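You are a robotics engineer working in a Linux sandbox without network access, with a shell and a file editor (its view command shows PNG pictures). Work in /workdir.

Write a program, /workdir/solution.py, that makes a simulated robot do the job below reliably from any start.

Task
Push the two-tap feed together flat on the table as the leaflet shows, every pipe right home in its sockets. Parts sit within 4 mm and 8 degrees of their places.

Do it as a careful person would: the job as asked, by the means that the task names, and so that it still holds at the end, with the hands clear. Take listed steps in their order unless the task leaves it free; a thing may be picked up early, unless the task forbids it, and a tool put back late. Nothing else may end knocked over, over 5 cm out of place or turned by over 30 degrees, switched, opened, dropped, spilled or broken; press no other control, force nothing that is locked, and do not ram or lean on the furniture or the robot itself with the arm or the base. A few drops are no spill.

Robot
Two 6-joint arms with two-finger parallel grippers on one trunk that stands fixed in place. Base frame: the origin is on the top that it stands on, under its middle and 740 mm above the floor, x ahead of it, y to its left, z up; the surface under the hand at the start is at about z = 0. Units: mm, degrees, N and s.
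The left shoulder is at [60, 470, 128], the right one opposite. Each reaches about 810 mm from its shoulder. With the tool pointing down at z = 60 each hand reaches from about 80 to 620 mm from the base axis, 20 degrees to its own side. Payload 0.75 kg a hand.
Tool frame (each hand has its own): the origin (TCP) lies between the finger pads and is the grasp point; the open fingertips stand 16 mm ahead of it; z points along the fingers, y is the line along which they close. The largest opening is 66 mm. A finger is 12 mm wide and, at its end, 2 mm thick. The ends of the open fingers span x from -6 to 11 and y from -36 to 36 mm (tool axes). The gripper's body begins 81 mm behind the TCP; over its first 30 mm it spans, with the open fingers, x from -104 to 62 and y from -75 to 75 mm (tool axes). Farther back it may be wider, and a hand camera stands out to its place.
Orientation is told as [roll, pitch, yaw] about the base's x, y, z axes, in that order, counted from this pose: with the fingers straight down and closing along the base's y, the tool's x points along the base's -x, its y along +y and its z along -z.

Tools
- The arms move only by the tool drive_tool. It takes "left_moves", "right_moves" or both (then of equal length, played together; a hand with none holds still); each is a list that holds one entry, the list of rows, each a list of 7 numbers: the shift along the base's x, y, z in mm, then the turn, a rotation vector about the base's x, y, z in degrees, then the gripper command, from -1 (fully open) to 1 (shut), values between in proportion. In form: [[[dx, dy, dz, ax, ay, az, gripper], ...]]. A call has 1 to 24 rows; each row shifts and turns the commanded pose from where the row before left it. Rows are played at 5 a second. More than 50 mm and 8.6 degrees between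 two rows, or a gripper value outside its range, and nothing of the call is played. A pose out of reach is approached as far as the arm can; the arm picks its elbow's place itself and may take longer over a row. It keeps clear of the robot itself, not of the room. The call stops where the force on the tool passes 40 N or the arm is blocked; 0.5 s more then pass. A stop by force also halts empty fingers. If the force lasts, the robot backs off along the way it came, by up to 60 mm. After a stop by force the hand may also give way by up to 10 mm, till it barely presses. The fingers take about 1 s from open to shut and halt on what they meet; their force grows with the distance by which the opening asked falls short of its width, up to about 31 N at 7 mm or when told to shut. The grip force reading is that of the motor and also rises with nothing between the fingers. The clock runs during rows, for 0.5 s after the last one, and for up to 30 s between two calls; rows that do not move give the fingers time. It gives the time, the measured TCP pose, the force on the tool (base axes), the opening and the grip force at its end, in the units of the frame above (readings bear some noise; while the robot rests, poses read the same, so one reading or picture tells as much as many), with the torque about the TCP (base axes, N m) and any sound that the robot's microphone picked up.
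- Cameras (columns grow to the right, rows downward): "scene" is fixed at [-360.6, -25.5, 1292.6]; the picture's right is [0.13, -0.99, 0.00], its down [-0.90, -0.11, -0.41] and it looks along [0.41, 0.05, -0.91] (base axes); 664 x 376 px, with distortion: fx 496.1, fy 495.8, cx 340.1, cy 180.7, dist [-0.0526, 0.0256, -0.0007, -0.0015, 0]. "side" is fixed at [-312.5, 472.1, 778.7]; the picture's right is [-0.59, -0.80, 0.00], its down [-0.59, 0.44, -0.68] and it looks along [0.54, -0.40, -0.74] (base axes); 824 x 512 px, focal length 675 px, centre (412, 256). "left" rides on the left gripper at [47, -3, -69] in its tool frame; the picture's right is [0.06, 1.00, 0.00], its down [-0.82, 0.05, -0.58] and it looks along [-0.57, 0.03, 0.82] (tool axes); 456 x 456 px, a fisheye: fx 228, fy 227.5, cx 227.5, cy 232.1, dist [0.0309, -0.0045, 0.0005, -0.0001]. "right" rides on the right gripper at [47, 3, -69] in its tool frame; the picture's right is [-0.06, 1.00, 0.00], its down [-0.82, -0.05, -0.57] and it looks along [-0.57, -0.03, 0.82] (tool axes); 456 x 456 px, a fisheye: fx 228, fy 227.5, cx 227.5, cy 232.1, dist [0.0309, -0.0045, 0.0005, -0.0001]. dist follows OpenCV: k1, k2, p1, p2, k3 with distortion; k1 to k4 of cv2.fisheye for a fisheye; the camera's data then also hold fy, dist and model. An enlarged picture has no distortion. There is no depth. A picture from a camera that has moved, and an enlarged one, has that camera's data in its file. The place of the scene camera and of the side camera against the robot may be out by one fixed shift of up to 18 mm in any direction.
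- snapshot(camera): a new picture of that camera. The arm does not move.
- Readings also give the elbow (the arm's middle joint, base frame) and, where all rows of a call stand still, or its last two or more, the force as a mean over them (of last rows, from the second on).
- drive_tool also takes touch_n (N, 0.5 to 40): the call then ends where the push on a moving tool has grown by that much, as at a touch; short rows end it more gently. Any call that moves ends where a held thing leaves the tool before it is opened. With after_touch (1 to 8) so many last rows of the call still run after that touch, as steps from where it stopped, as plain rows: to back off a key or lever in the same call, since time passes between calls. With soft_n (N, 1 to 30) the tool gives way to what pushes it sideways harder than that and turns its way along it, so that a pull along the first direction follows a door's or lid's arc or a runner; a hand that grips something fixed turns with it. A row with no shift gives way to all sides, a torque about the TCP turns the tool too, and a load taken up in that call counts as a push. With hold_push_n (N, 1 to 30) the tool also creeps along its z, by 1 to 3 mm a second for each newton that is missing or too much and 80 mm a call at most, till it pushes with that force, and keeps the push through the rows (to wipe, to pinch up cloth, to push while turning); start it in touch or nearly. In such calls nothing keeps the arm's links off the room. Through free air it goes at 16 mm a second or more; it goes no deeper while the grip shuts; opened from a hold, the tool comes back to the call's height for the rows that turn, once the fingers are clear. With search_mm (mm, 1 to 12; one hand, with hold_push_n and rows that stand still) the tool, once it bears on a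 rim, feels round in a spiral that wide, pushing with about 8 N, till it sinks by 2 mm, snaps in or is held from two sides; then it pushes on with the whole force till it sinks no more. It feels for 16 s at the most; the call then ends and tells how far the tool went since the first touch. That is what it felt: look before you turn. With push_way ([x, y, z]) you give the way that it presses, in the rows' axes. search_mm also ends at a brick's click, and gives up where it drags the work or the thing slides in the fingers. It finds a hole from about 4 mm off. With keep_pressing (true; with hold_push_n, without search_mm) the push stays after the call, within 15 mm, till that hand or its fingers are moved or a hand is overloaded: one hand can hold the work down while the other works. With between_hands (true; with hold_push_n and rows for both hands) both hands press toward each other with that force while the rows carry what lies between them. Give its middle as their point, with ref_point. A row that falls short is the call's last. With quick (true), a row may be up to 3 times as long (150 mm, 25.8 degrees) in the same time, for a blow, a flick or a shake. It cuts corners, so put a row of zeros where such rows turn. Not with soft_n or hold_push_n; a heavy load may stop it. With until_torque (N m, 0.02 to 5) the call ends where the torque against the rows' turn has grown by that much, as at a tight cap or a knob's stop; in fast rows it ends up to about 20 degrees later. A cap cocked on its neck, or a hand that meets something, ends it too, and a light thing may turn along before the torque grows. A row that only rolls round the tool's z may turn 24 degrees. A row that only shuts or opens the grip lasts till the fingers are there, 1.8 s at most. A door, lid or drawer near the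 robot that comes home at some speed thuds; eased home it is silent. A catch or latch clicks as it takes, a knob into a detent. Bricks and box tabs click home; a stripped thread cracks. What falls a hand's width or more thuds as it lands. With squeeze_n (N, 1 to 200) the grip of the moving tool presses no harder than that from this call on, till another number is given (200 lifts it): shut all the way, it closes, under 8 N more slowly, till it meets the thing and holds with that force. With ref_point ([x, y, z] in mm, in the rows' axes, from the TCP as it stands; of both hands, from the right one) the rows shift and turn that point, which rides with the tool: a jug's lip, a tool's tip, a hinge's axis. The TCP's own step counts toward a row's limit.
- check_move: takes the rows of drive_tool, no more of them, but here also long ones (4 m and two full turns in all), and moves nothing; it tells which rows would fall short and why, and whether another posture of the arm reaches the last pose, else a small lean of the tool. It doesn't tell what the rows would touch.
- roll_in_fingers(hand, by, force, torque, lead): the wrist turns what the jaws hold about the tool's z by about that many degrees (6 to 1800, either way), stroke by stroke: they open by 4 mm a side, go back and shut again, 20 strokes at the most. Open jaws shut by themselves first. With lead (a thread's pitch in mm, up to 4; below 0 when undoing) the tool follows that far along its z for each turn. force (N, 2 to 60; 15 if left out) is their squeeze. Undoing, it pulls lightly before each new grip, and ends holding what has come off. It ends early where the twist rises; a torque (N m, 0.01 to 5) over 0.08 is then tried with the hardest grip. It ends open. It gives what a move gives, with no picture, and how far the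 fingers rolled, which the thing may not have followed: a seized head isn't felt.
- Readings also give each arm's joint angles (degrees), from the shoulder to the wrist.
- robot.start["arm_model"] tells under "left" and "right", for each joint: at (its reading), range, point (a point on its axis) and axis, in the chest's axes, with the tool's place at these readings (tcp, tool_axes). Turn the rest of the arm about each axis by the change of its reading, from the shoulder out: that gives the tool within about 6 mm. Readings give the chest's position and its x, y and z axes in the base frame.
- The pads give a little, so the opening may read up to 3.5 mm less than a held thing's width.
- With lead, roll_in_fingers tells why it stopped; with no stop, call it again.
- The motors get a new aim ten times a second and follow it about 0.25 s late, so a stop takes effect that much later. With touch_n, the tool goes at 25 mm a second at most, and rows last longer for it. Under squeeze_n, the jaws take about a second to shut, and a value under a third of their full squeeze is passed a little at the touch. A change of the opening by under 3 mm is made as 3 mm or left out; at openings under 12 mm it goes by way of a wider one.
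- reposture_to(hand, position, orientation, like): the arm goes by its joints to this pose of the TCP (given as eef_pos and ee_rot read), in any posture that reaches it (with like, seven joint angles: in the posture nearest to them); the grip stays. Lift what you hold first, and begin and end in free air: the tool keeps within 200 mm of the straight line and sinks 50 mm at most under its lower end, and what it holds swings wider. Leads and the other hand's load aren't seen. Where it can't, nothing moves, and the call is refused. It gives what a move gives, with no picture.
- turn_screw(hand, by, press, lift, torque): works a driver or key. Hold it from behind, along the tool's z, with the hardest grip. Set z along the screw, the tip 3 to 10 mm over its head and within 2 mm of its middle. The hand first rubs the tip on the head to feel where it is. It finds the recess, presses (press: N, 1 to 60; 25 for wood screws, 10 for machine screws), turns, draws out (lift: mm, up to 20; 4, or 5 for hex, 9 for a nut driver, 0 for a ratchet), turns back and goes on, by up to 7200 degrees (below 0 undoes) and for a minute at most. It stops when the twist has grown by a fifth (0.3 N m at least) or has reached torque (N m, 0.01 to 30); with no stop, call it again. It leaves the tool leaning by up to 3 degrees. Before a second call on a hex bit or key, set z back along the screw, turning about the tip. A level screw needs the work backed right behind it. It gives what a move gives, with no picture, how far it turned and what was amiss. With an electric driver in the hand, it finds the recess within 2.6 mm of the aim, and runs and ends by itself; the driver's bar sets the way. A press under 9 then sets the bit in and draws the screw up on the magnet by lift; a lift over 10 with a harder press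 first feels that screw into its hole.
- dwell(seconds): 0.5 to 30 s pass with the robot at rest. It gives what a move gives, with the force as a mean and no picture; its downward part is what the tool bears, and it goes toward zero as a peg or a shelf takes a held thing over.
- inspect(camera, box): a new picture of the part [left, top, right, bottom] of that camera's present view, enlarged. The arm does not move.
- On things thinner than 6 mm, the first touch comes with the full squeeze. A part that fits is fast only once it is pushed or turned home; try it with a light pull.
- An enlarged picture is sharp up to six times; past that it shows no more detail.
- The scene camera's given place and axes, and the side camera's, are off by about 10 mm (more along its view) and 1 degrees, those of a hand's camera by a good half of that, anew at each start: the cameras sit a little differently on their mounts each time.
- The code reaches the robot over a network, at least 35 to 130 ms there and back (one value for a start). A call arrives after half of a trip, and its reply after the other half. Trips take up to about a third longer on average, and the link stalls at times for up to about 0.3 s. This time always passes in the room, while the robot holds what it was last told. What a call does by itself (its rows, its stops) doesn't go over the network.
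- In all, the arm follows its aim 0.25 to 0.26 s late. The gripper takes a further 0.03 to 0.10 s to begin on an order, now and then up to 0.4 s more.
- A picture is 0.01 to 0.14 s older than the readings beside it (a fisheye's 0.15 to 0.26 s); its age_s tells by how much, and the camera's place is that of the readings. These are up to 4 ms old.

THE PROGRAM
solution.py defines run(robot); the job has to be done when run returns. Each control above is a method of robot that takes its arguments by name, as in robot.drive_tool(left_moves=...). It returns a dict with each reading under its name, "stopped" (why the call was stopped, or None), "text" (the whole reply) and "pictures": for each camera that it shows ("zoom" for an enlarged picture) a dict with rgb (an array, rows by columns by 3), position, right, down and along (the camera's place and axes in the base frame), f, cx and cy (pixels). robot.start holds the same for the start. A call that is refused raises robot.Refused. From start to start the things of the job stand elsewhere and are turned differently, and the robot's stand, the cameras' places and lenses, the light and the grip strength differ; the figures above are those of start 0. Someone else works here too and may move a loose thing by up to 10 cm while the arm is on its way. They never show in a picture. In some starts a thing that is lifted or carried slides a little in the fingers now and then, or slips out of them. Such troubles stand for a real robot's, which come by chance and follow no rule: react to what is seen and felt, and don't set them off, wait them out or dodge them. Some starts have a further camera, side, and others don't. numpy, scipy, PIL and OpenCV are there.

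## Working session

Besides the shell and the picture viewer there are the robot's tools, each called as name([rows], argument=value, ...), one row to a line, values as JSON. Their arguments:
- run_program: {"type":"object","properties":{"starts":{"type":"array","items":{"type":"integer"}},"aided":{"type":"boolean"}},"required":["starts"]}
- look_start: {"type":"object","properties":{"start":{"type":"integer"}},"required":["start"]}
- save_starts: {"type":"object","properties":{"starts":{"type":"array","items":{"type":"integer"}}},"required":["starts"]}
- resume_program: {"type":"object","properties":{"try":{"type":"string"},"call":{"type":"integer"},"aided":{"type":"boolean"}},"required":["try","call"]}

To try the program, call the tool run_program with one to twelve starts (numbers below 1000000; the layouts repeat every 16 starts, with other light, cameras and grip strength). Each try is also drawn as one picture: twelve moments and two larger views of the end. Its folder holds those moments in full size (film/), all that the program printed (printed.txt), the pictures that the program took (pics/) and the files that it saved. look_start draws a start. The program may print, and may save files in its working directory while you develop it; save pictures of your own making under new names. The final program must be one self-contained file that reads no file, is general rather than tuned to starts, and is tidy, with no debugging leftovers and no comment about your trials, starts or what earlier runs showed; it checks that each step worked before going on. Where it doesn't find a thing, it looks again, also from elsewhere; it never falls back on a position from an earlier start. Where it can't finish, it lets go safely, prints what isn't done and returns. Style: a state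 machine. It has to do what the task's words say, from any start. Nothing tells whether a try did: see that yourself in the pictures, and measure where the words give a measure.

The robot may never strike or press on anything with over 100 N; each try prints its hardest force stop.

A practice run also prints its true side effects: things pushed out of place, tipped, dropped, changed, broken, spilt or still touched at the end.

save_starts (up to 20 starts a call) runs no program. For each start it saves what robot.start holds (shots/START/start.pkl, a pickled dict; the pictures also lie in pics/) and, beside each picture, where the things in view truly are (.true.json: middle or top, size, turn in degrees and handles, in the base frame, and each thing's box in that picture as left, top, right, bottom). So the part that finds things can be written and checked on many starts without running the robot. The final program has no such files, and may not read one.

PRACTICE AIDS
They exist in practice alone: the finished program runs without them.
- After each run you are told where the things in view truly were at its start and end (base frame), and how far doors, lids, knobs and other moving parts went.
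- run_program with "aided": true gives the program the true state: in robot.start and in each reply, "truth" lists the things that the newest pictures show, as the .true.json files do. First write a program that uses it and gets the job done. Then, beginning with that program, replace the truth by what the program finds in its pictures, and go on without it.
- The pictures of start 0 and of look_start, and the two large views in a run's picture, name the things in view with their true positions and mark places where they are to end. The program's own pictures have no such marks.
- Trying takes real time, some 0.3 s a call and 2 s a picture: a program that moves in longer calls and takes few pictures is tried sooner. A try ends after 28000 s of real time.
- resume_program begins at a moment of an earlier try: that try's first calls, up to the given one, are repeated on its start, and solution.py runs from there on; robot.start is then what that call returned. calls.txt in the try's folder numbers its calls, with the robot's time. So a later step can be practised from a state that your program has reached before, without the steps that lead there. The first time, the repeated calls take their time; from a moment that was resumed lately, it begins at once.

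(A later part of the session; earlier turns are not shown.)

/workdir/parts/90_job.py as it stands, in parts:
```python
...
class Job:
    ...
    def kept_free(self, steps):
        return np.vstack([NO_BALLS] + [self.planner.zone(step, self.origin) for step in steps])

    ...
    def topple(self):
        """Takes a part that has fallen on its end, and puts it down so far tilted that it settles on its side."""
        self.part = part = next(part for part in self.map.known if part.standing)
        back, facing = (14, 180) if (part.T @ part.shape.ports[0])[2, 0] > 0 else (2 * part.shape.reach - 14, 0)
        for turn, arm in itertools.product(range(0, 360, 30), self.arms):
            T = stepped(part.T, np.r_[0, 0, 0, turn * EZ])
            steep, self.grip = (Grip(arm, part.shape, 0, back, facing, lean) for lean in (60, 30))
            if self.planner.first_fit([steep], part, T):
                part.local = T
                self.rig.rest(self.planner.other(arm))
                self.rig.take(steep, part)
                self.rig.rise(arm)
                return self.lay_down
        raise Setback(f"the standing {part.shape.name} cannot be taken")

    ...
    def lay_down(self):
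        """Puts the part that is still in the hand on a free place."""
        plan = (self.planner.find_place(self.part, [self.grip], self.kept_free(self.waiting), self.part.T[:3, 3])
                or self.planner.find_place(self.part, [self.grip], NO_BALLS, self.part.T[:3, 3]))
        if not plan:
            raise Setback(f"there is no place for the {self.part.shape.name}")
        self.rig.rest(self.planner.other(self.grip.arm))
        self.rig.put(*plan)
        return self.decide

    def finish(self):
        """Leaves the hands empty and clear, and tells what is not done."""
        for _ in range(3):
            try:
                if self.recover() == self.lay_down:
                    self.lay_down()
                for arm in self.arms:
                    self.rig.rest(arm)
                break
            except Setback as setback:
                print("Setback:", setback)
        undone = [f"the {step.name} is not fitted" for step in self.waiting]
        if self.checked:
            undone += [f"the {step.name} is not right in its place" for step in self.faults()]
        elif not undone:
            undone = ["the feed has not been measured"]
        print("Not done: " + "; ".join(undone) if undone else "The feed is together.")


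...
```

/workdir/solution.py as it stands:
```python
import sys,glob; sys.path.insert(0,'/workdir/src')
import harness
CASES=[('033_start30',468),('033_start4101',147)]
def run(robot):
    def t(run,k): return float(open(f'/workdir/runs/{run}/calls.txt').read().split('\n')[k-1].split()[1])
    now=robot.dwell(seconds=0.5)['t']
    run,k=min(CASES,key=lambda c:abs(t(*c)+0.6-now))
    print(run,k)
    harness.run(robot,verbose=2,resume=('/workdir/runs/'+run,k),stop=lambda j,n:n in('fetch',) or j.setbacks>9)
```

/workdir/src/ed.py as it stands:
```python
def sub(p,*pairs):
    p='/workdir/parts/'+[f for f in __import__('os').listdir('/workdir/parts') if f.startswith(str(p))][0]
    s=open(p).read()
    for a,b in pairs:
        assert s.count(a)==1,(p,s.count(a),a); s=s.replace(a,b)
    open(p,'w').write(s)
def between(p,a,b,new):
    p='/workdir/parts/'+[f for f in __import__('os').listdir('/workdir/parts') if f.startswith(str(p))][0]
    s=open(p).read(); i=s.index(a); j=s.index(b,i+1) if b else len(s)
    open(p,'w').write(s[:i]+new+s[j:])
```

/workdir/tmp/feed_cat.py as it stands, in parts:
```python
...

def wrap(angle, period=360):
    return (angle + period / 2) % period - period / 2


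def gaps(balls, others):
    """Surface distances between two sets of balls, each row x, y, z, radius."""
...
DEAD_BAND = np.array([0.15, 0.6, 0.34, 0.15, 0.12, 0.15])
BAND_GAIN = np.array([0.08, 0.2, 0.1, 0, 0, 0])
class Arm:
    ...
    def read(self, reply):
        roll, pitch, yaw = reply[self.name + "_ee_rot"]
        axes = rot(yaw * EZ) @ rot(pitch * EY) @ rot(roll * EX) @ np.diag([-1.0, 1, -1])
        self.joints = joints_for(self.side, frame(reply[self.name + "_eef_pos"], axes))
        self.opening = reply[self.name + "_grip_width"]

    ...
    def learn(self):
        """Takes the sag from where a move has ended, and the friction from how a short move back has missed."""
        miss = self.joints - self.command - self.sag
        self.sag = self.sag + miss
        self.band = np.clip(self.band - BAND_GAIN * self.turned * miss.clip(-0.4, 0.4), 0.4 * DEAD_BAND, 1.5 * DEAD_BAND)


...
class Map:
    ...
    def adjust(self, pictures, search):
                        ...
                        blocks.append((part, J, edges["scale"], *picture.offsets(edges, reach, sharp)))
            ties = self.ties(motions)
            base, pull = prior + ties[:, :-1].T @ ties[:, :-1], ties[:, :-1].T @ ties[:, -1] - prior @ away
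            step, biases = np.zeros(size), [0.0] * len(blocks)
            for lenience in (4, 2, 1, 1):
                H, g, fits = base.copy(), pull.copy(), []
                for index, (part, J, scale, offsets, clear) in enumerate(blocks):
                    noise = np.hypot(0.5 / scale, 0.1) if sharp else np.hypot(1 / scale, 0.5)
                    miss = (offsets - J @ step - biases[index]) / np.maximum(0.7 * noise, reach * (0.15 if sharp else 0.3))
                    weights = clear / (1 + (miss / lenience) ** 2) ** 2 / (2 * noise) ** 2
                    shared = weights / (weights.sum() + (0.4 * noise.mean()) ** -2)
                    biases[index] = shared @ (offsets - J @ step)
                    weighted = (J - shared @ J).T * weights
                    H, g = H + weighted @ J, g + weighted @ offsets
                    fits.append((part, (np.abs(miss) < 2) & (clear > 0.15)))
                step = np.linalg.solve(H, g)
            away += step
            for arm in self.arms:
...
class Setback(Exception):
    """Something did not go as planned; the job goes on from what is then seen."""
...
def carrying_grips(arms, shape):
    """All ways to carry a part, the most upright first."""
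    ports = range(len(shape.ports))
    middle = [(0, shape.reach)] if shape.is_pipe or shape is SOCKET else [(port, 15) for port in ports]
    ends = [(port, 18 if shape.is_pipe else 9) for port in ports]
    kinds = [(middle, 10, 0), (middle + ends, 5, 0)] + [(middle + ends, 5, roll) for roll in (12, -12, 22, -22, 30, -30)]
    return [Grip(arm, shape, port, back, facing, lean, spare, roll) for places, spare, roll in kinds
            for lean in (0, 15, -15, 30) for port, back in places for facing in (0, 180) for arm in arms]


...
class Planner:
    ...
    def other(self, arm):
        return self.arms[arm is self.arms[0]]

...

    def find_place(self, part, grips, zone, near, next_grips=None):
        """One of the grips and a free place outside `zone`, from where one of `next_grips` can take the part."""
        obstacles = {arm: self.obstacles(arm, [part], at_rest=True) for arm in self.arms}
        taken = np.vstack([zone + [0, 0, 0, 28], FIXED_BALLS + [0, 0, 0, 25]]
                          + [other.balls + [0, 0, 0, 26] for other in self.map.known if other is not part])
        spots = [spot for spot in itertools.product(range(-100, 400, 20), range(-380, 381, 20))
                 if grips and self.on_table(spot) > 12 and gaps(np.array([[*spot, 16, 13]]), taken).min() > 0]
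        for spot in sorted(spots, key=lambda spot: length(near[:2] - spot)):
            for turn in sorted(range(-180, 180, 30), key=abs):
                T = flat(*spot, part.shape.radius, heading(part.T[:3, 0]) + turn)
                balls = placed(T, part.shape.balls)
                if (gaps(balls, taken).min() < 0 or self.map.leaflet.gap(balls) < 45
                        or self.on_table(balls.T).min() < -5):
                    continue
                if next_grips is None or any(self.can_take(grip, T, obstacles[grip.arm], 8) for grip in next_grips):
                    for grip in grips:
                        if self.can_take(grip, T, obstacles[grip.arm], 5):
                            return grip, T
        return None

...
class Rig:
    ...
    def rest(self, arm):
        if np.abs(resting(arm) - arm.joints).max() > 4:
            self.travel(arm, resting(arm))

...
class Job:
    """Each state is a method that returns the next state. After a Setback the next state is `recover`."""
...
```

resume_program(try="033_start4101", call=147, aided=true)

```text
start 4101: the program ran to its end; ended at 304 s after 11 calls; force stops 0; side effects: br socket is still touched; picture: runs/034_start4101/film.png
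truly, at the start (base frame, mm): feed tee middle [280.0, -262.0, 16.0], turned -104.0 degrees; long pipe middle [115.0, -279.0, 13.0], turned 83.0 degrees; feed elbow middle [231.0, -140.0, 16.0], turned -119.0 degrees; short pipe middle [167.0, 46.0, 13.0], turned 122.0 degrees; brass-ended socket middle [160.0, 117.0, 16.0], turned 86.0 degrees; long pipe middle [-8.0, -291.0, 13.0], turned 91.0 degrees; feed elbow middle [80.0, -195.0, 16.0], turned 146.0 degrees; short pipe middle [-39.0, 224.0, 13.0], turned 100.0 degrees; brass-ended socket middle [180.0, 225.0, 16.0], turned 121.0 degrees; short pipe middle [306.0, 141.0, 13.0], turned 23.0 degrees
truly, at the end (base frame, mm): feed tee middle [205.0, 1.0, 16.0], turned -91.0 degrees; long pipe middle [115.0, -279.0, 13.0], turned 83.0 degrees; feed elbow middle [225.0, -130.0, 16.0], turned -101.0 degrees; short pipe middle [278.0, 219.0, 13.0], turned 122.0 degrees; brass-ended socket middle [168.0, 171.0, 77.0], turned 120.0 degrees; long pipe middle [-8.0, -291.0, 13.0], turned 91.0 degrees; feed elbow middle [80.0, -195.0, 16.0], turned 146.0 degrees; short pipe middle [-39.0, 224.0, 13.0], turned 100.0 degrees; brass-ended socket middle [180.0, 225.0, 16.0], turned 121.0 degrees; short pipe middle [306.0, 141.0, 13.0], turned 23.0 degrees; two-tap feed leaflet middle [-173.0, -37.0, 133.0], turned 90.0 degrees
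033_start4101 147
Setback: there is no place for the socket
Setback: there is no place for the socket
Setback: there is no place for the socket
Setback: there is no place for the socket
Setback: there is no place for the socket
Setback: there is no place for the socket
Setback: there is no place for the socket
END 25s calls 157 setbacks 10 nudges 0 known 10 tee [190.2  -0.1] -90.8
```

resume_program(try="033_start30", call=468, aided=true)

```text
start 30: the program ran to its end; ended at 822 s after 13 calls; force stops 0; side effects: br socket is still touched; picture: runs/035_start30/film.png
truly, at the start (base frame, mm): feed tee middle [205.0, 27.0, 16.0], turned -131.0 degrees; long pipe middle [265.0, 132.0, 13.0], turned -97.0 degrees; feed elbow middle [189.0, -92.0, 16.0], turned -75.0 degrees; short pipe middle [246.0, -250.0, 13.0], turned -94.0 degrees; brass-ended socket middle [241.0, -174.0, 16.0], turned -55.0 degrees; long pipe middle [211.0, 198.0, 13.0], turned -92.0 degrees; feed elbow middle [236.0, 335.0, 16.0], turned 127.0 degrees; short pipe middle [243.0, -352.0, 13.0], turned -101.0 degrees; brass-ended socket middle [154.0, -242.0, 16.0], turned -101.0 degrees; short pipe middle [49.0, -222.0, 13.0], turned -123.0 degrees; two-tap feed leaflet middle [515.0, -95.0, 133.0], turned -85.0 degrees; folding rule middle [538.0, 420.0, 17.0], turned -78.0 degrees
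truly, at the end (base frame, mm): feed tee middle [189.0, 2.0, 16.0], turned -86.0 degrees; long pipe middle [178.0, -67.0, 16.0], turned 4.0 degrees; feed elbow middle [166.0, -120.0, 16.0], turned 93.0 degrees; short pipe middle [246.0, -250.0, 13.0], turned -94.0 degrees; brass-ended socket middle [310.0, -175.0, 78.0], turned -116.0 degrees; long pipe middle [168.0, 69.0, 16.0], turned -176.0 degrees; feed elbow middle [149.0, 121.0, 16.0], turned -176.0 degrees; short pipe middle [128.0, -138.0, 16.0], turned 93.0 degrees; brass-ended socket middle [154.0, -242.0, 16.0], turned -101.0 degrees; short pipe middle [110.0, 134.0, 16.0], turned -87.0 degrees; two-tap feed leaflet middle [515.0, -95.0, 133.0], turned -85.0 degrees; folding rule middle [538.0, 420.0, 17.0], turned -78.0 degrees; duct tape middle [538.0, -550.0, 24.0], turned -90.0 degrees
033_start30 468
Setback: there is no place for the socket
Setback: there is no place for the socket
Setback: there is no place for the socket
Setback: there is no place for the socket
END 27s calls 479 setbacks 10 nudges 0 known 10 tee [169.6  -0.7] -85.6  le 0.7(-0.7,-0.8,0.4) re 0.5(0.5,-0.6,-0.4) lsp 0.1(-0.3,-0.9,0.5) rsp 1.5(-0.0,-2.1,-0.5)
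TRUE tee-frame max 384.9 best-fit max 308.3 z (78.0, 13.0) | lp(-0.3,-0.8) lp(0.1,-0.3) el(-1.0,-0.6) el(-0.4,-0.5) sp(-1.2,-1.1) sp(-0.6,-2.1) sp(255.4,0.4) so(321.0,212.4) so(105.0,52.1)
```

```bash
cd /workdir && cat > tmp/e23.py <<'E'
import sys; sys.path.insert(0,'src')
from ed import *
sub(70,('''    def find_place(self, part, grips, zone, near, next_grips=None):''','''    def find_place(self, part, grips, zone, near, next_grips=None, spare=5):'''),
('''obstacles[grip.arm], 5):''','''obstacles[grip.arm], spare):'''))
sub(90,('for lean in (60, 30))','for lean in (50, 25))'))
between(90,'        plan = (self.planner.find_place(self.part, [self.grip], self.kept_free','    def finish(self):','''        for zone, spare in ((self.kept_free(self.waiting), 5), (NO_BALLS, 5), (NO_BALLS, TIGHTEST)):
            plan = self.planner.find_place(self.part, [self.grip], zone, self.part.T[:3, 3], spare=spare)
            if plan:
                self.rig.rest(self.planner.other(self.grip.arm))
                self.rig.put(*plan)
                return self.decide
        raise Setback(f"there is no place for the {self.part.shape.name}")

''')
E
python tmp/e23.py; grep -n "def lay_down" -A14 parts/90_job.py
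```

```text
404:    def lay_down(self):
405-        """Puts the part that is still in the hand on a free place."""
406-        for zone, spare in ((self.kept_free(self.waiting), 5), (NO_BALLS, 5), (NO_BALLS, TIGHTEST)):
407-            plan = self.planner.find_place(self.part, [self.grip], zone, self.part.T[:3, 3], spare=spare)
408-            if plan:
409-                self.rig.rest(self.planner.other(self.grip.arm))
410-                self.rig.put(*plan)
411-                return self.decide
412-        raise Setback(f"there is no place for the {self.part.shape.name}")
413-
414-    def finish(self):
415-        """Leaves the hands empty and clear, and tells what is not done."""
416-        for _ in range(3):
417-            try:
418-                if self.recover() == self.lay_down:
```

resume_program(try="033_start4101", call=147, aided=true)

```text
start 4101: the program ran to its end; ended at 385 s after 45 calls; force stops 0; side effects: none; picture: runs/036_start4101/film.png
truly, at the start (base frame, mm): feed tee middle [280.0, -262.0, 16.0], turned -104.0 degrees; long pipe middle [115.0, -279.0, 13.0], turned 83.0 degrees; feed elbow middle [231.0, -140.0, 16.0], turned -119.0 degrees; short pipe middle [167.0, 46.0, 13.0], turned 122.0 degrees; brass-ended socket middle [160.0, 117.0, 16.0], turned 86.0 degrees; long pipe middle [-8.0, -291.0, 13.0], turned 91.0 degrees; feed elbow middle [80.0, -195.0, 16.0], turned 146.0 degrees; short pipe middle [-39.0, 224.0, 13.0], turned 100.0 degrees; brass-ended socket middle [180.0, 225.0, 16.0], turned 121.0 degrees; short pipe middle [306.0, 141.0, 13.0], turned 23.0 degrees
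truly, at the end (base frame, mm): feed tee middle [205.0, 1.0, 16.0], turned -91.0 degrees; long pipe middle [180.0, 120.0, 13.0], turned 113.0 degrees; feed elbow middle [225.0, -130.0, 16.0], turned -101.0 degrees; short pipe middle [278.0, 219.0, 13.0], turned 122.0 degrees; brass-ended socket middle [104.0, 236.0, 17.0], turned 131.0 degrees; long pipe middle [-8.0, -291.0, 13.0], turned 91.0 degrees; feed elbow middle [80.0, -195.0, 16.0], turned 146.0 degrees; short pipe middle [-39.0, 224.0, 13.0], turned 100.0 degrees; brass-ended socket middle [180.0, 225.0, 16.0], turned 121.0 degrees; short pipe middle [306.0, 141.0, 13.0], turned 23.0 degrees
033_start4101 147
Not done: the left long pipe is not fitted; the right long pipe is not fitted; the left elbow is not fitted; the right elbow is not fitted; the left short pipe is not fitted; the right short pipe is not fitted; the left socket is not fitted; the right socket i
END 50s calls 190 setbacks 3 nudges 0 known 10 tee [189.5   1. ] -90.7 
TRUE tee-frame max 397.5 best-fit max 313.4 z (17.0, 13.0) | lp(-50.5,-11.6) lp(227.7,-192.4) el(251.1,53.3) el(77.7,-90.6) sp(-83.2,137.7) sp(-354.7,-179.4) sp(-141.7,59.6) so(-97.2,-1.1) so(-359.5,75.1)
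```

resume_program(try="033_start30", call=468, aided=true)

```text
start 30: the program ran to its end; ended at 856 s after 36 calls; force stops 0; side effects: none; picture: runs/037_start30/film.png
truly, at the start (base frame, mm): feed tee middle [205.0, 27.0, 16.0], turned -131.0 degrees; long pipe middle [265.0, 132.0, 13.0], turned -97.0 degrees; feed elbow middle [189.0, -92.0, 16.0], turned -75.0 degrees; short pipe middle [246.0, -250.0, 13.0], turned -94.0 degrees; brass-ended socket middle [241.0, -174.0, 16.0], turned -55.0 degrees; long pipe middle [211.0, 198.0, 13.0], turned -92.0 degrees; feed elbow middle [236.0, 335.0, 16.0], turned 127.0 degrees; short pipe middle [243.0, -352.0, 13.0], turned -101.0 degrees; brass-ended socket middle [154.0, -242.0, 16.0], turned -101.0 degrees; short pipe middle [49.0, -222.0, 13.0], turned -123.0 degrees; two-tap feed leaflet middle [515.0, -95.0, 133.0], turned -85.0 degrees; folding rule middle [538.0, 420.0, 17.0], turned -78.0 degrees
truly, at the end (base frame, mm): feed tee middle [189.0, 2.0, 16.0], turned -86.0 degrees; long pipe middle [178.0, -67.0, 16.0], turned 4.0 degrees; feed elbow middle [166.0, -120.0, 16.0], turned 93.0 degrees; short pipe middle [246.0, -250.0, 13.0], turned -94.0 degrees; brass-ended socket middle [103.0, -58.0, 17.0], turned -40.0 degrees; long pipe middle [168.0, 69.0, 16.0], turned -176.0 degrees; feed elbow middle [149.0, 121.0, 16.0], turned -176.0 degrees; short pipe middle [128.0, -138.0, 16.0], turned 93.0 degrees; brass-ended socket middle [154.0, -242.0, 16.0], turned -101.0 degrees; short pipe middle [110.0, 134.0, 16.0], turned -87.0 degrees; folding rule middle [538.0, 420.0, 17.0], turned -78.0 degrees; two-tap feed leaflet middle [515.0, -95.0, 133.0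], turned -85.0 degrees; duct tape middle [538.0, -550.0, 24.0], turned -90.0 degrees
033_start30 468
Not done: the left socket is not fitted; the right socket is not fitted; the branch pipe is not fitted
END 42s calls 502 setbacks 6 nudges 0 known 10 tee [169.7  -1.8] -85.6  le 1.3(-1.3,0.0,0.2) re -0.2(-0.2,-0.1,-0.5) lsp 0.3(-1.0,-0.3,0.3) rsp 1.0(-1.0,-1.1,-1.0)
TRUE tee-frame max 255.4 best-fit max 203.4 z (17.0, 13.0) | lp(-0.3,-0.8) lp(0.1,-0.3) el(-1.0,-0.6) el(-0.4,-0.5) sp(-1.2,-1.1) sp(-0.6,-2.1) sp(255.4,0.4) so(189.9,14.0) so(105.0,52.1)
```

```bash
cd /workdir; awk 'length>120 {print FILENAME":"FNR": "length}' parts/*.py; cat parts/*.py > tmp/all.py; python -m pyflakes tmp/all.py 2>&1 | head; python - <<'E'
import re,ast
src=open('/workdir/tmp/all.py').read(); tree=ast.parse(src)
names=set()
for n in ast.walk(tree):
    if isinstance(n,(ast.FunctionDef,ast.ClassDef)): names.add(n.name)
    if isinstance(n,ast.Name) and isinstance(n.ctx,ast.Store) and n.id.isupper(): names.add(n.id)
    if isinstance(n,ast.Attribute) and isinstance(n.ctx,ast.Store): names.add(n.attr)
for x in sorted(names):
    if len(re.findall(r'\b'+x+r'\b',src))<2: print('unused',x)
for f in ast.walk(tree):
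    if isinstance(f,ast.FunctionDef):
        st={n.id for n in ast.walk(f) if isinstance(n,ast.Name) and isinstance(n.ctx,ast.Store)}|{a.arg for a in f.args.args}
        ld={n.id for n in ast.walk(f) if isinstance(n,ast.Name) and isinstance(n.ctx,ast.Load)}
        u=st-ld-{'_','self'}
        if u: print(f.name,u)
E
```

```text
parts/50_arm.py:80: 121
parts/60_map.py:334: 123
parts/70_planning.py:34: 121
python3.13: No module named pyflakes
unused wrap
```

```bash
cd /workdir && cat > parts/00_head.py <<'E'
"""Pushes the two-tap feed together flat on the table, in the order of the leaflet.

The hand cameras keep a map of the ten parts, and of how far the hands truly are from where they are read.
The tee is laid between the arms. For each further part one hand steadies the feed while the other lines the
part up under both cameras and pushes it home; loose parts are moved out of the way, or handed across by way
of the table, as needed. At the end the whole feed is measured, and what is off its place is nudged.
The state machine is the class Job.
"""
E
cat > tmp/e24.py <<'E'
import sys; sys.path.insert(0,'src')
from ed import *
sub(10,('''def wrap(angle, period=360):
    return (angle + period / 2) % period - period / 2


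''',''))
sub(50,('''        self.band = np.clip(self.band - BAND_GAIN * self.turned * miss.clip(-0.4, 0.4), 0.4 * DEAD_BAND, 1.5 * DEAD_BAND)
''','''        band = self.band - BAND_GAIN * self.turned * miss.clip(-0.4, 0.4)
        self.band = band.clip(0.4 * DEAD_BAND, 1.5 * DEAD_BAND)
'''))
sub(60,('''                    miss = (offsets - J @ step - biases[index]) / np.maximum(0.7 * noise, reach * (0.15 if sharp else 0.3))
''','''                    allowed = np.maximum(0.7 * noise, reach * (0.15 if sharp else 0.3))
                    miss = (offsets - J @ step - biases[index]) / allowed
'''))
sub(70,('''    kinds = [(middle, 10, 0), (middle + ends, 5, 0)] + [(middle + ends, 5, roll) for roll in (12, -12, 22, -22, 30, -30)]
''','''    kinds = [(middle, 10, 0)] + [(middle + ends, 5, roll) for roll in (0, 12, -12, 22, -22, 30, -30)]
'''))
E
python tmp/e24.py; awk 'length>120 {print FILENAME":"FNR": "length}' parts/*.py; cat src/load.py; cp tmp/stub_solution.py solution.py; cat solution.py; OMP_NUM_THREADS=1 python tmp/mock.py q 0 3 8
```

```text
import glob,sys,types
def load(upto='99'):
    m=types.ModuleType('feed'); src=''.join(open(f).read() for f in sorted(glob.glob('/workdir/parts/*.py')) if f.split('/')[-1][:2]<=upto)
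    open('/workdir/tmp/feed_cat.py','w').write(src)
    exec(compile(src,'/workdir/tmp/feed_cat.py','exec'),m.__dict__); return m
import sys; sys.path.insert(0,'/workdir/src')
import harness
def run(robot): harness.run(robot,verbose=2)
3 X0 150 carries 8 j2max 54 7s ['The feed is together.']
8 X0 170 carries 10 j2max 54 8s ['The feed is together.']
```

run_program(starts=[5200,5201,5202,5203,5204,5205,5206,5207])

```text
start 5200: the program ran to its end; ended at 1135 s after 696 calls; force stops 0; side effects: none; picture: runs/038_start5200/film.png
truly, at the start (base frame, mm): feed tee middle [64.0, 223.0, 16.0], turned -48.0 degrees; long pipe middle [350.0, 149.0, 13.0], turned -107.0 degrees; feed elbow middle [363.0, 329.0, 16.0], turned -63.0 degrees; short pipe middle [262.0, -229.0, 13.0], turned -74.0 degrees; brass-ended socket middle [248.0, -142.0, 16.0], turned -98.0 degrees; long pipe middle [233.0, 259.0, 13.0], turned -115.0 degrees; feed elbow middle [299.0, 60.0, 16.0], turned 11.0 degrees; short pipe middle [363.0, -237.0, 13.0], turned -126.0 degrees; brass-ended socket middle [107.0, -290.0, 16.0], turned -109.0 degrees; short pipe middle [164.0, -86.0, 13.0], turned -172.0 degrees; two-tap feed leaflet middle [535.0, 70.0, 133.0], turned -91.0 degrees; folding rule middle [538.0, 420.0, 17.0], turned -78.0 degrees
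truly, at the end (base frame, mm): feed tee middle [203.0, -26.0, 16.0], turned -88.0 degrees; long pipe middle [191.0, -94.0, 16.0], turned -178.0 degrees; feed elbow middle [167.0, 93.0, 16.0], turned -177.0 degrees; short pipe middle [244.0, -24.0, 15.0], turned 92.0 degrees; brass-ended socket middle [94.0, 105.0, 16.0], turned 92.0 degrees; long pipe middle [185.0, 42.0, 16.0], turned 2.0 degrees; feed elbow middle [177.0, -147.0, 16.0], turned 91.0 degrees; short pipe middle [140.0, -164.0, 16.0], turned 90.0 degrees; brass-ended socket middle [105.0, -164.0, 16.0], turned 91.0 degrees; short pipe middle [129.0, 107.0, 16.0], turned 93.0 degrees; folding rule middle [538.0, 420.0, 17.0], turned -78.0 degrees; duct tape middle [538.0, -550.0, 24.0], turned -90.0 degrees; two-tap feed leaflet middle [535.0, 70.0, 133.0], turned -91.0 degrees
The feed is together.
END 1171s calls 696 setbacks 0 nudges 2 known 10 tee [191.3 -27.1] -87.5  le -0.4(0.4,0.1,0.1) re 0.3(0.3,-0.2,-0.6) ls 0.4(0.9,-0.2,0.2) rs 0.1(-1.1,-0.4,-1.1) bp 1.8(0.1,1.8,0.0)

start 5201: the program ran to its end; ended at 1124 s after 700 calls; force stops 0; side effects: none; picture: runs/038_start5201/film.png
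truly, at the start (base frame, mm): feed tee middle [159.0, 35.0, 16.0], turned 117.0 degrees; long pipe middle [121.0, -206.0, 13.0], turned 109.0 degrees; feed elbow middle [131.0, -328.0, 16.0], turned -133.0 degrees; short pipe middle [21.0, 207.0, 13.0], turned 58.0 degrees; brass-ended socket middle [115.0, 140.0, 16.0], turned 110.0 degrees; long pipe middle [4.0, -323.0, 13.0], turned 112.0 degrees; feed elbow middle [60.0, -102.0, 16.0], turned 175.0 degrees; short pipe middle [113.0, 318.0, 13.0], turned 71.0 degrees; brass-ended socket middle [239.0, 246.0, 16.0], turned 101.0 degrees; short pipe middle [240.0, 112.0, 13.0], turned 24.0 degrees
truly, at the end (base frame, mm): feed tee middle [199.0, -9.0, 16.0], turned -85.0 degrees; long pipe middle [178.0, 57.0, 16.0], turned -175.0 degrees; feed elbow middle [178.0, -134.0, 16.0], turned 95.0 degrees; short pipe middle [239.0, -6.0, 16.0], turned 95.0 degrees; brass-ended socket middle [107.0, -155.0, 16.0], turned 95.0 degrees; long pipe middle [189.0, -79.0, 16.0], turned 4.0 degrees; feed elbow middle [158.0, 108.0, 16.0], turned -174.0 degrees; short pipe middle [118.0, 119.0, 16.0], turned -83.0 degrees; brass-ended socket middle [84.0, 114.0, 16.0], turned 97.0 degrees; short pipe middle [142.0, -152.0, 16.0], turned 150.0 degrees
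The feed is together.
END 1199s calls 700 setbacks 0 nudges 3 known 10 tee [189.5  -9.8] -84.7  le 0.7(-0.7,-1.6,1.1) re 1.6(1.6,-1.0,0.0) ls -0.2(1.9,-1.4,1.8) rs -0.7(1.6,-0.3,0.1) bp 0.9(0.1,0.9,-0.1)

start 5202: the program ran to its end; ended at 1222 s after 731 calls; force stops 0; side effects: none; picture: runs/038_start5202/film.png
truly, at the start (base frame, mm): feed tee middle [109.0, 107.0, 16.0], turned 10.0 degrees; long pipe middle [243.0, 225.0, 13.0], turned -101.0 degrees; feed elbow middle [84.0, 199.0, 16.0], turned -171.0 degrees; short pipe middle [251.0, -153.0, 13.0], turned -98.0 degrees; brass-ended socket middle [153.0, -162.0, 16.0], turned -63.0 degrees; long pipe middle [271.0, 318.0, 13.0], turned -125.0 degrees; feed elbow middle [295.0, 121.0, 16.0], turned -144.0 degrees; short pipe middle [355.0, -244.0, 13.0], turned -117.0 degrees; brass-ended socket middle [91.0, -305.0, 16.0], turned -63.0 degrees; short pipe middle [42.0, -102.0, 13.0], turned -120.0 degrees; two-tap feed leaflet middle [524.0, -83.0, 133.0], turned -95.0 degrees; folding rule middle [538.0, 470.0, 17.0], turned -78.0 degrees
truly, at the end (base frame, mm): feed tee middle [198.0, 3.0, 16.0], turned -89.0 degrees; long pipe middle [184.0, -66.0, 16.0], turned -179.0 degrees; feed elbow middle [166.0, 124.0, 16.0], turned -179.0 degrees; short pipe middle [128.0, 139.0, 16.0], turned -88.0 degrees; brass-ended socket middle [93.0, 138.0, 16.0], turned 92.0 degrees; long pipe middle [182.0, 71.0, 16.0], turned 1.0 degrees; feed elbow middle [170.0, -119.0, 16.0], turned 91.0 degrees; short pipe middle [133.0, -135.0, 16.0], turned -89.0 degrees; brass-ended socket middle [97.0, -136.0, 16.0], turned 91.0 degrees; short pipe middle [237.0, 4.0, 16.0],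 turned -179.0 degrees; folding rule middle [538.0, 470.0, 17.0], turned -78.0 degrees; duct tape middle [538.0, -500.0, 24.0], turned -90.0 degrees; two-tap feed leaflet middle [524.0, -83.0, 133.0], turned -95.0 degrees
The feed is together.
END 1169s calls 731 setbacks 0 nudges 3 known 10 tee [181.2   0.6] -89.2  le 0.9(-0.9,0.4,0.1) re 1.1(1.1,0.3,0.1) ls 0.0(-0.6,0.4,0.2) rs 0.4(1.5,-0.1,0.1) bp 0.4(0.1,0.4,-0.1)

start 5203: the program ran to its end; ended at 1226 s after 709 calls; force stops 0; side effects: none; picture: runs/038_start5203/film.png
truly, at the start (base frame, mm): feed tee middle [250.0, -61.0, 16.0], turned 123.0 degrees; long pipe middle [231.0, 161.0, 13.0], turned -88.0 degrees; feed elbow middle [99.0, 310.0, 16.0], turned -152.0 degrees; short pipe middle [139.0, -323.0, 13.0], turned -65.0 degrees; brass-ended socket middle [106.0, -183.0, 16.0], turned -74.0 degrees; long pipe middle [245.0, 103.0, 13.0], turned -74.0 degrees; feed elbow middle [50.0, 170.0, 16.0], turned 53.0 degrees; short pipe middle [299.0, -287.0, 13.0], turned -121.0 degrees; brass-ended socket middle [204.0, -212.0, 16.0], turned -130.0 degrees; short pipe middle [8.0, -145.0, 13.0], turned 174.0 degrees; two-tap feed leaflet middle [521.0, 66.0, 133.0], turned -91.0 degrees; folding rule middle [538.0, 420.0, 17.0], turned -78.0 degrees
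truly, at the end (base frame, mm): feed tee middle [177.0, 4.0, 16.0], turned -87.0 degrees; long pipe middle [158.0, 71.0, 16.0], turned -177.0 degrees; feed elbow middle [151.0, -119.0, 16.0], turned 92.0 degrees; short pipe middle [114.0, -136.0, 16.0], turned 91.0 degrees; brass-ended socket middle [79.0, -137.0, 16.0], turned 92.0 degrees; long pipe middle [165.0, -66.0, 16.0], turned 3.0 degrees; feed elbow middle [140.0, 123.0, 16.0], turned -178.0 degrees; short pipe middle [217.0, 6.0, 16.0], turned 93.0 degrees; brass-ended socket middle [67.0, 136.0, 16.0], turned 92.0 degrees; short pipe middle [102.0, 137.0, 16.0], turned -178.0 degrees; folding rule middle [538.0, 420.0, 17.0], turned -78.0 degrees; two-tap feed leaflet middle [521.0, 66.0, 133.0], turned -91.0 degrees; duct tape middle [538.0, -550.0, 24.0], turned -90.0 degrees
The feed is together.
END 1150s calls 709 setbacks 0 nudges 3 known 10 tee [165.3   0.5] -87.3  le 0.3(-0.3,0.1,-0.2) re 1.6(1.6,-0.2,-0.4) ls 0.5(-1.0,-0.5,-0.6) rs 0.2(0.7,-0.4,-0.5) bp 1.4(0.3,1.4,-0.3)

start 5204: the program ran to its end; ended at 1167 s after 695 calls; force stops 0; side effects: none; picture: runs/038_start5204/film.png
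truly, at the start (base frame, mm): feed tee middle [184.0, -274.0, 16.0], turned 163.0 degrees; long pipe middle [-12.0, -131.0, 13.0], turned 107.0 degrees; feed elbow middle [105.0, 89.0, 16.0], turned -17.0 degrees; short pipe middle [31.0, 183.0, 13.0], turned 115.0 degrees; brass-ended socket middle [169.0, 171.0, 16.0], turned 89.0 degrees; long pipe middle [42.0, -214.0, 13.0], turned 118.0 degrees; feed elbow middle [149.0, -24.0, 16.0], turned 145.0 degrees; short pipe middle [-122.0, 256.0, 13.0], turned 62.0 degrees; brass-ended socket middle [133.0, 260.0, 16.0], turned 89.0 degrees; short pipe middle [266.0, 192.0, 13.0], turned 54.0 degrees
truly, at the end (base frame, mm): feed tee middle [229.0, 9.0, 16.0], turned -89.0 degrees; long pipe middle [212.0, 77.0, 16.0], turned -179.0 degrees; feed elbow middle [196.0, 130.0, 16.0], turned -180.0 degrees; short pipe middle [162.0, -129.0, 16.0], turned 91.0 degrees; brass-ended socket middle [122.0, 144.0, 16.0], turned 91.0 degrees; long pipe middle [214.0, -60.0, 16.0], turned -179.0 degrees; feed elbow middle [200.0, -112.0, 16.0], turned 91.0 degrees; short pipe middle [158.0, 145.0, 16.0], turned -89.0 degrees; brass-ended socket middle [126.0, -130.0, 16.0], turned 93.0 degrees; short pipe middle [269.0, 9.0, 16.0], turned -179.0 degrees
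Setback: a move was cut short: right hand out of reach, approached as far as the arm can
The feed is together.
END 1129s calls 695 setbacks 1 nudges 4 known 10 tee [215.8   4.5] -89.4  le 1.2(-1.2,-0.4,-0.1) re 0.2(0.2,1.0,0.6) ls 0.3(-1.0,-0.7,0.3) rs 0.6(1.3,0.4,1.0) bp 0.8(0.0,0.8,-0.0)

start 5205: the program ran to its end; ended at 1213 s after 713 calls; force stops 0; side effects: none; picture: runs/038_start5205/film.png
truly, at the start (base frame, mm): feed tee middle [280.0, -263.0, 16.0], turned -104.0 degrees; long pipe middle [115.0, -279.0, 13.0], turned 83.0 degrees; feed elbow middle [231.0, -140.0, 16.0], turned -119.0 degrees; short pipe middle [167.0, 46.0, 13.0], turned 122.0 degrees; brass-ended socket middle [160.0, 117.0, 16.0], turned 86.0 degrees; long pipe middle [-8.0, -291.0, 13.0], turned 91.0 degrees; feed elbow middle [80.0, -195.0, 16.0], turned 146.0 degrees; short pipe middle [-39.0, 224.0, 13.0], turned 100.0 degrees; brass-ended socket middle [180.0, 225.0, 16.0], turned 121.0 degrees; short pipe middle [306.0, 141.0, 13.0], turned 23.0 degrees
truly, at the end (base frame, mm): feed tee middle [222.0, 4.0, 16.0], turned -86.0 degrees; long pipe middle [202.0, 71.0, 16.0], turned -176.0 degrees; feed elbow middle [200.0, -119.0, 16.0], turned 93.0 degrees; short pipe middle [262.0, 6.0, 16.0], turned -86.0 degrees; brass-ended socket middle [128.0, -139.0, 16.0], turned 94.0 degrees; long pipe middle [212.0, -66.0, 16.0], turned -175.0 degrees; feed elbow middle [184.0, 122.0, 16.0], turned -176.0 degrees; short pipe middle [145.0, 135.0, 16.0], turned -85.0 degrees; brass-ended socket middle [110.0, 132.0, 16.0], turned 94.0 degrees; short pipe middle [163.0, -137.0, 16.0], turned 178.0 degrees
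Setback: a move was cut short: right hand out of reach, approached as far as the arm can
The feed is together.
END 1118s calls 713 setbacks 1 nudges 2 known 10 tee [206.6   3.3] -86.4  le -0.1(0.1,-0.1,0.3) re 0.9(0.9,1.0,0.0) ls -0.3(0.8,0.2,0.5) rs -0.2(0.5,1.2,-0.1) bp 0.7(0.2,0.7,-0.2)

start 5206: the program ran to its end; ended at 1329 s after 838 calls; force stops 0; side effects: none; picture: runs/038_start5206/film.png
truly, at the start (base frame, mm): feed tee middle [296.0, 55.0, 16.0], turned -78.0 degrees; long pipe middle [185.0, 73.0, 13.0], turned -117.0 degrees; feed elbow middle [118.0, 283.0, 16.0], turned 96.0 degrees; short pipe middle [279.0, -147.0, 13.0], turned -80.0 degrees; brass-ended socket middle [263.0, -202.0, 16.0], turned -102.0 degrees; long pipe middle [363.0, 181.0, 13.0], turned -84.0 degrees; feed elbow middle [25.0, 111.0, 16.0], turned -154.0 degrees; short pipe middle [189.0, -347.0, 13.0], turned -69.0 degrees; brass-ended socket middle [118.0, -218.0, 16.0], turned -84.0 degrees; short pipe middle [142.0, -107.0, 13.0], turned -161.0 degrees; two-tap feed leaflet middle [503.0, -101.0, 133.0], turned -80.0 degrees; folding rule middle [538.0, 420.0, 17.0], turned -78.0 degrees
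truly, at the end (base frame, mm): feed tee middle [185.0, -26.0, 16.0], turned -94.0 degrees; long pipe middle [174.0, 43.0, 16.0], turned -4.0 degrees; feed elbow middle [162.0, 96.0, 16.0], turned 176.0 degrees; short pipe middle [224.0, -29.0, 16.0], turned 86.0 degrees; brass-ended socket middle [90.0, 117.0, 16.0], turned 86.0 degrees; long pipe middle [164.0, -94.0, 16.0], turned 175.0 degrees; feed elbow middle [145.0, -145.0, 16.0], turned 86.0 degrees; short pipe middle [106.0, -158.0, 16.0], turned 87.0 degrees; brass-ended socket middle [70.0, -156.0, 16.0], turned 87.0 degrees; short pipe middle [125.0, 114.0, 16.0], turned 4.0 degrees; folding rule middle [538.0, 420.0, 17.0], turned -78.0 degrees; two-tap feed leaflet middle [503.0, -101.0, 133.0], turned -80.0 degrees; duct tape middle [538.0, -550.0, 24.0], turned -90.0 degrees
The feed is together.
END 1502s calls 838 setbacks 0 nudges 1 known 10 tee [169.  -24.6] -93.5  le 0.2(-0.2,-0.1,-0.3) re 0.7(0.7,-0.9,-0.0) ls 0.8(-1.1,-0.9,-0.6) rs 0.2(1.3,-1.1,0.4) bp 0.2(0.1,0.2,-0.0)

start 5207: the program ran to its end; ended at 1300 s after 763 calls; force stops 0; side effects: none; picture: runs/038_start5207/film.png
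truly, at the start (base frame, mm): feed tee middle [177.0, -2.0, 16.0], turned -70.0 degrees; long pipe middle [227.0, 259.0, 13.0], turned -76.0 degrees; feed elbow middle [32.0, 118.0, 16.0], turned -36.0 degrees; short pipe middle [166.0, -219.0, 13.0], turned -65.0 degrees; brass-ended socket middle [231.0, -116.0, 16.0], turned -90.0 degrees; long pipe middle [295.0, 365.0, 13.0], turned -119.0 degrees; feed elbow middle [114.0, 322.0, 16.0], turned 56.0 degrees; short pipe middle [323.0, -108.0, 13.0], turned -122.0 degrees; brass-ended socket middle [109.0, -121.0, 16.0], turned -65.0 degrees; short pipe middle [91.0, -34.0, 13.0], turned -156.0 degrees; two-tap feed leaflet middle [522.0, -82.0, 133.0], turned -84.0 degrees; folding rule middle [538.0, 520.0, 17.0], turned -78.0 degrees
truly, at the end (base frame, mm): feed tee middle [203.0, -25.0, 16.0], turned -92.0 degrees; long pipe middle [185.0, -94.0, 16.0], turned 179.0 degrees; feed elbow middle [168.0, -147.0, 16.0], turned 88.0 degrees; short pipe middle [130.0, -160.0, 16.0], turned -93.0 degrees; brass-ended socket middle [103.0, 113.0, 16.0], turned 88.0 degrees; long pipe middle [190.0, 43.0, 16.0], turned -2.0 degrees; feed elbow middle [176.0, 96.0, 16.0], turned 179.0 degrees; short pipe middle [139.0, 112.0, 16.0], turned -91.0 degrees; brass-ended socket middle [95.0, -159.0, 16.0], turned 88.0 degrees; short pipe middle [242.0, -27.0, 16.0], turned 178.0 degrees; duct tape middle [538.0, -450.0, 24.0], turned -90.0 degrees; folding rule middle [538.0, 520.0, 17.0], turned -78.0 degrees; two-tap feed leaflet middle [522.0, -82.0, 133.0], turned -84.0 degrees
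The feed is together.
END 1225s calls 763 setbacks 0 nudges 3 known 10 tee [190.1 -23. ] -91.7  le -0.3(0.3,0.1,0.2) re 2.0(2.0,0.6,-0.1) ls 0.7(0.9,-0.5,0.4) rs -0.2(1.5,0.8,-0.4) bp 0.7(0.1,0.7,-0.1)
```

```bash
cd /workdir; ls; ls parts; wc -l parts/*.py; cat src/score.py
```

```text
parts
pics
runs
shots
solution.py
src
start0
tmp
00_head.py
10_geometry.py
20_kinematics.py
30_shapes.py
40_pictures.py
50_arm.py
60_map.py
70_planning.py
80_rig.py
90_job.py
    8 parts/00_head.py
   78 parts/10_geometry.py
   54 parts/20_kinematics.py
  109 parts/30_shapes.py
  333 parts/40_pictures.py
   83 parts/50_arm.py
  355 parts/60_map.py
  244 parts/70_planning.py
  148 parts/80_rig.py
  435 parts/90_job.py
 1847 total
"""score.py: lines 'name teeyaw x y x y ...' with the ten parts' centres in the order of the reply"""
import sys; sys.path.insert(0,'/workdir/src')
from judge import judge
N=['feed tee','long pipe','feed elbow','short pipe','brass-ended socket','long pipe','feed elbow','short pipe','brass-ended socket','short pipe']
for l in sys.stdin:
    w=l.split()
    if w:
        v=list(map(float,w[1:])); print(w[0],judge([dict(name=n,centre=[v[1+2*i],v[2+2*i],16],yaw=v[0]) for i,n in enumerate(N)]).replace(' z (16, 16)',''))
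```

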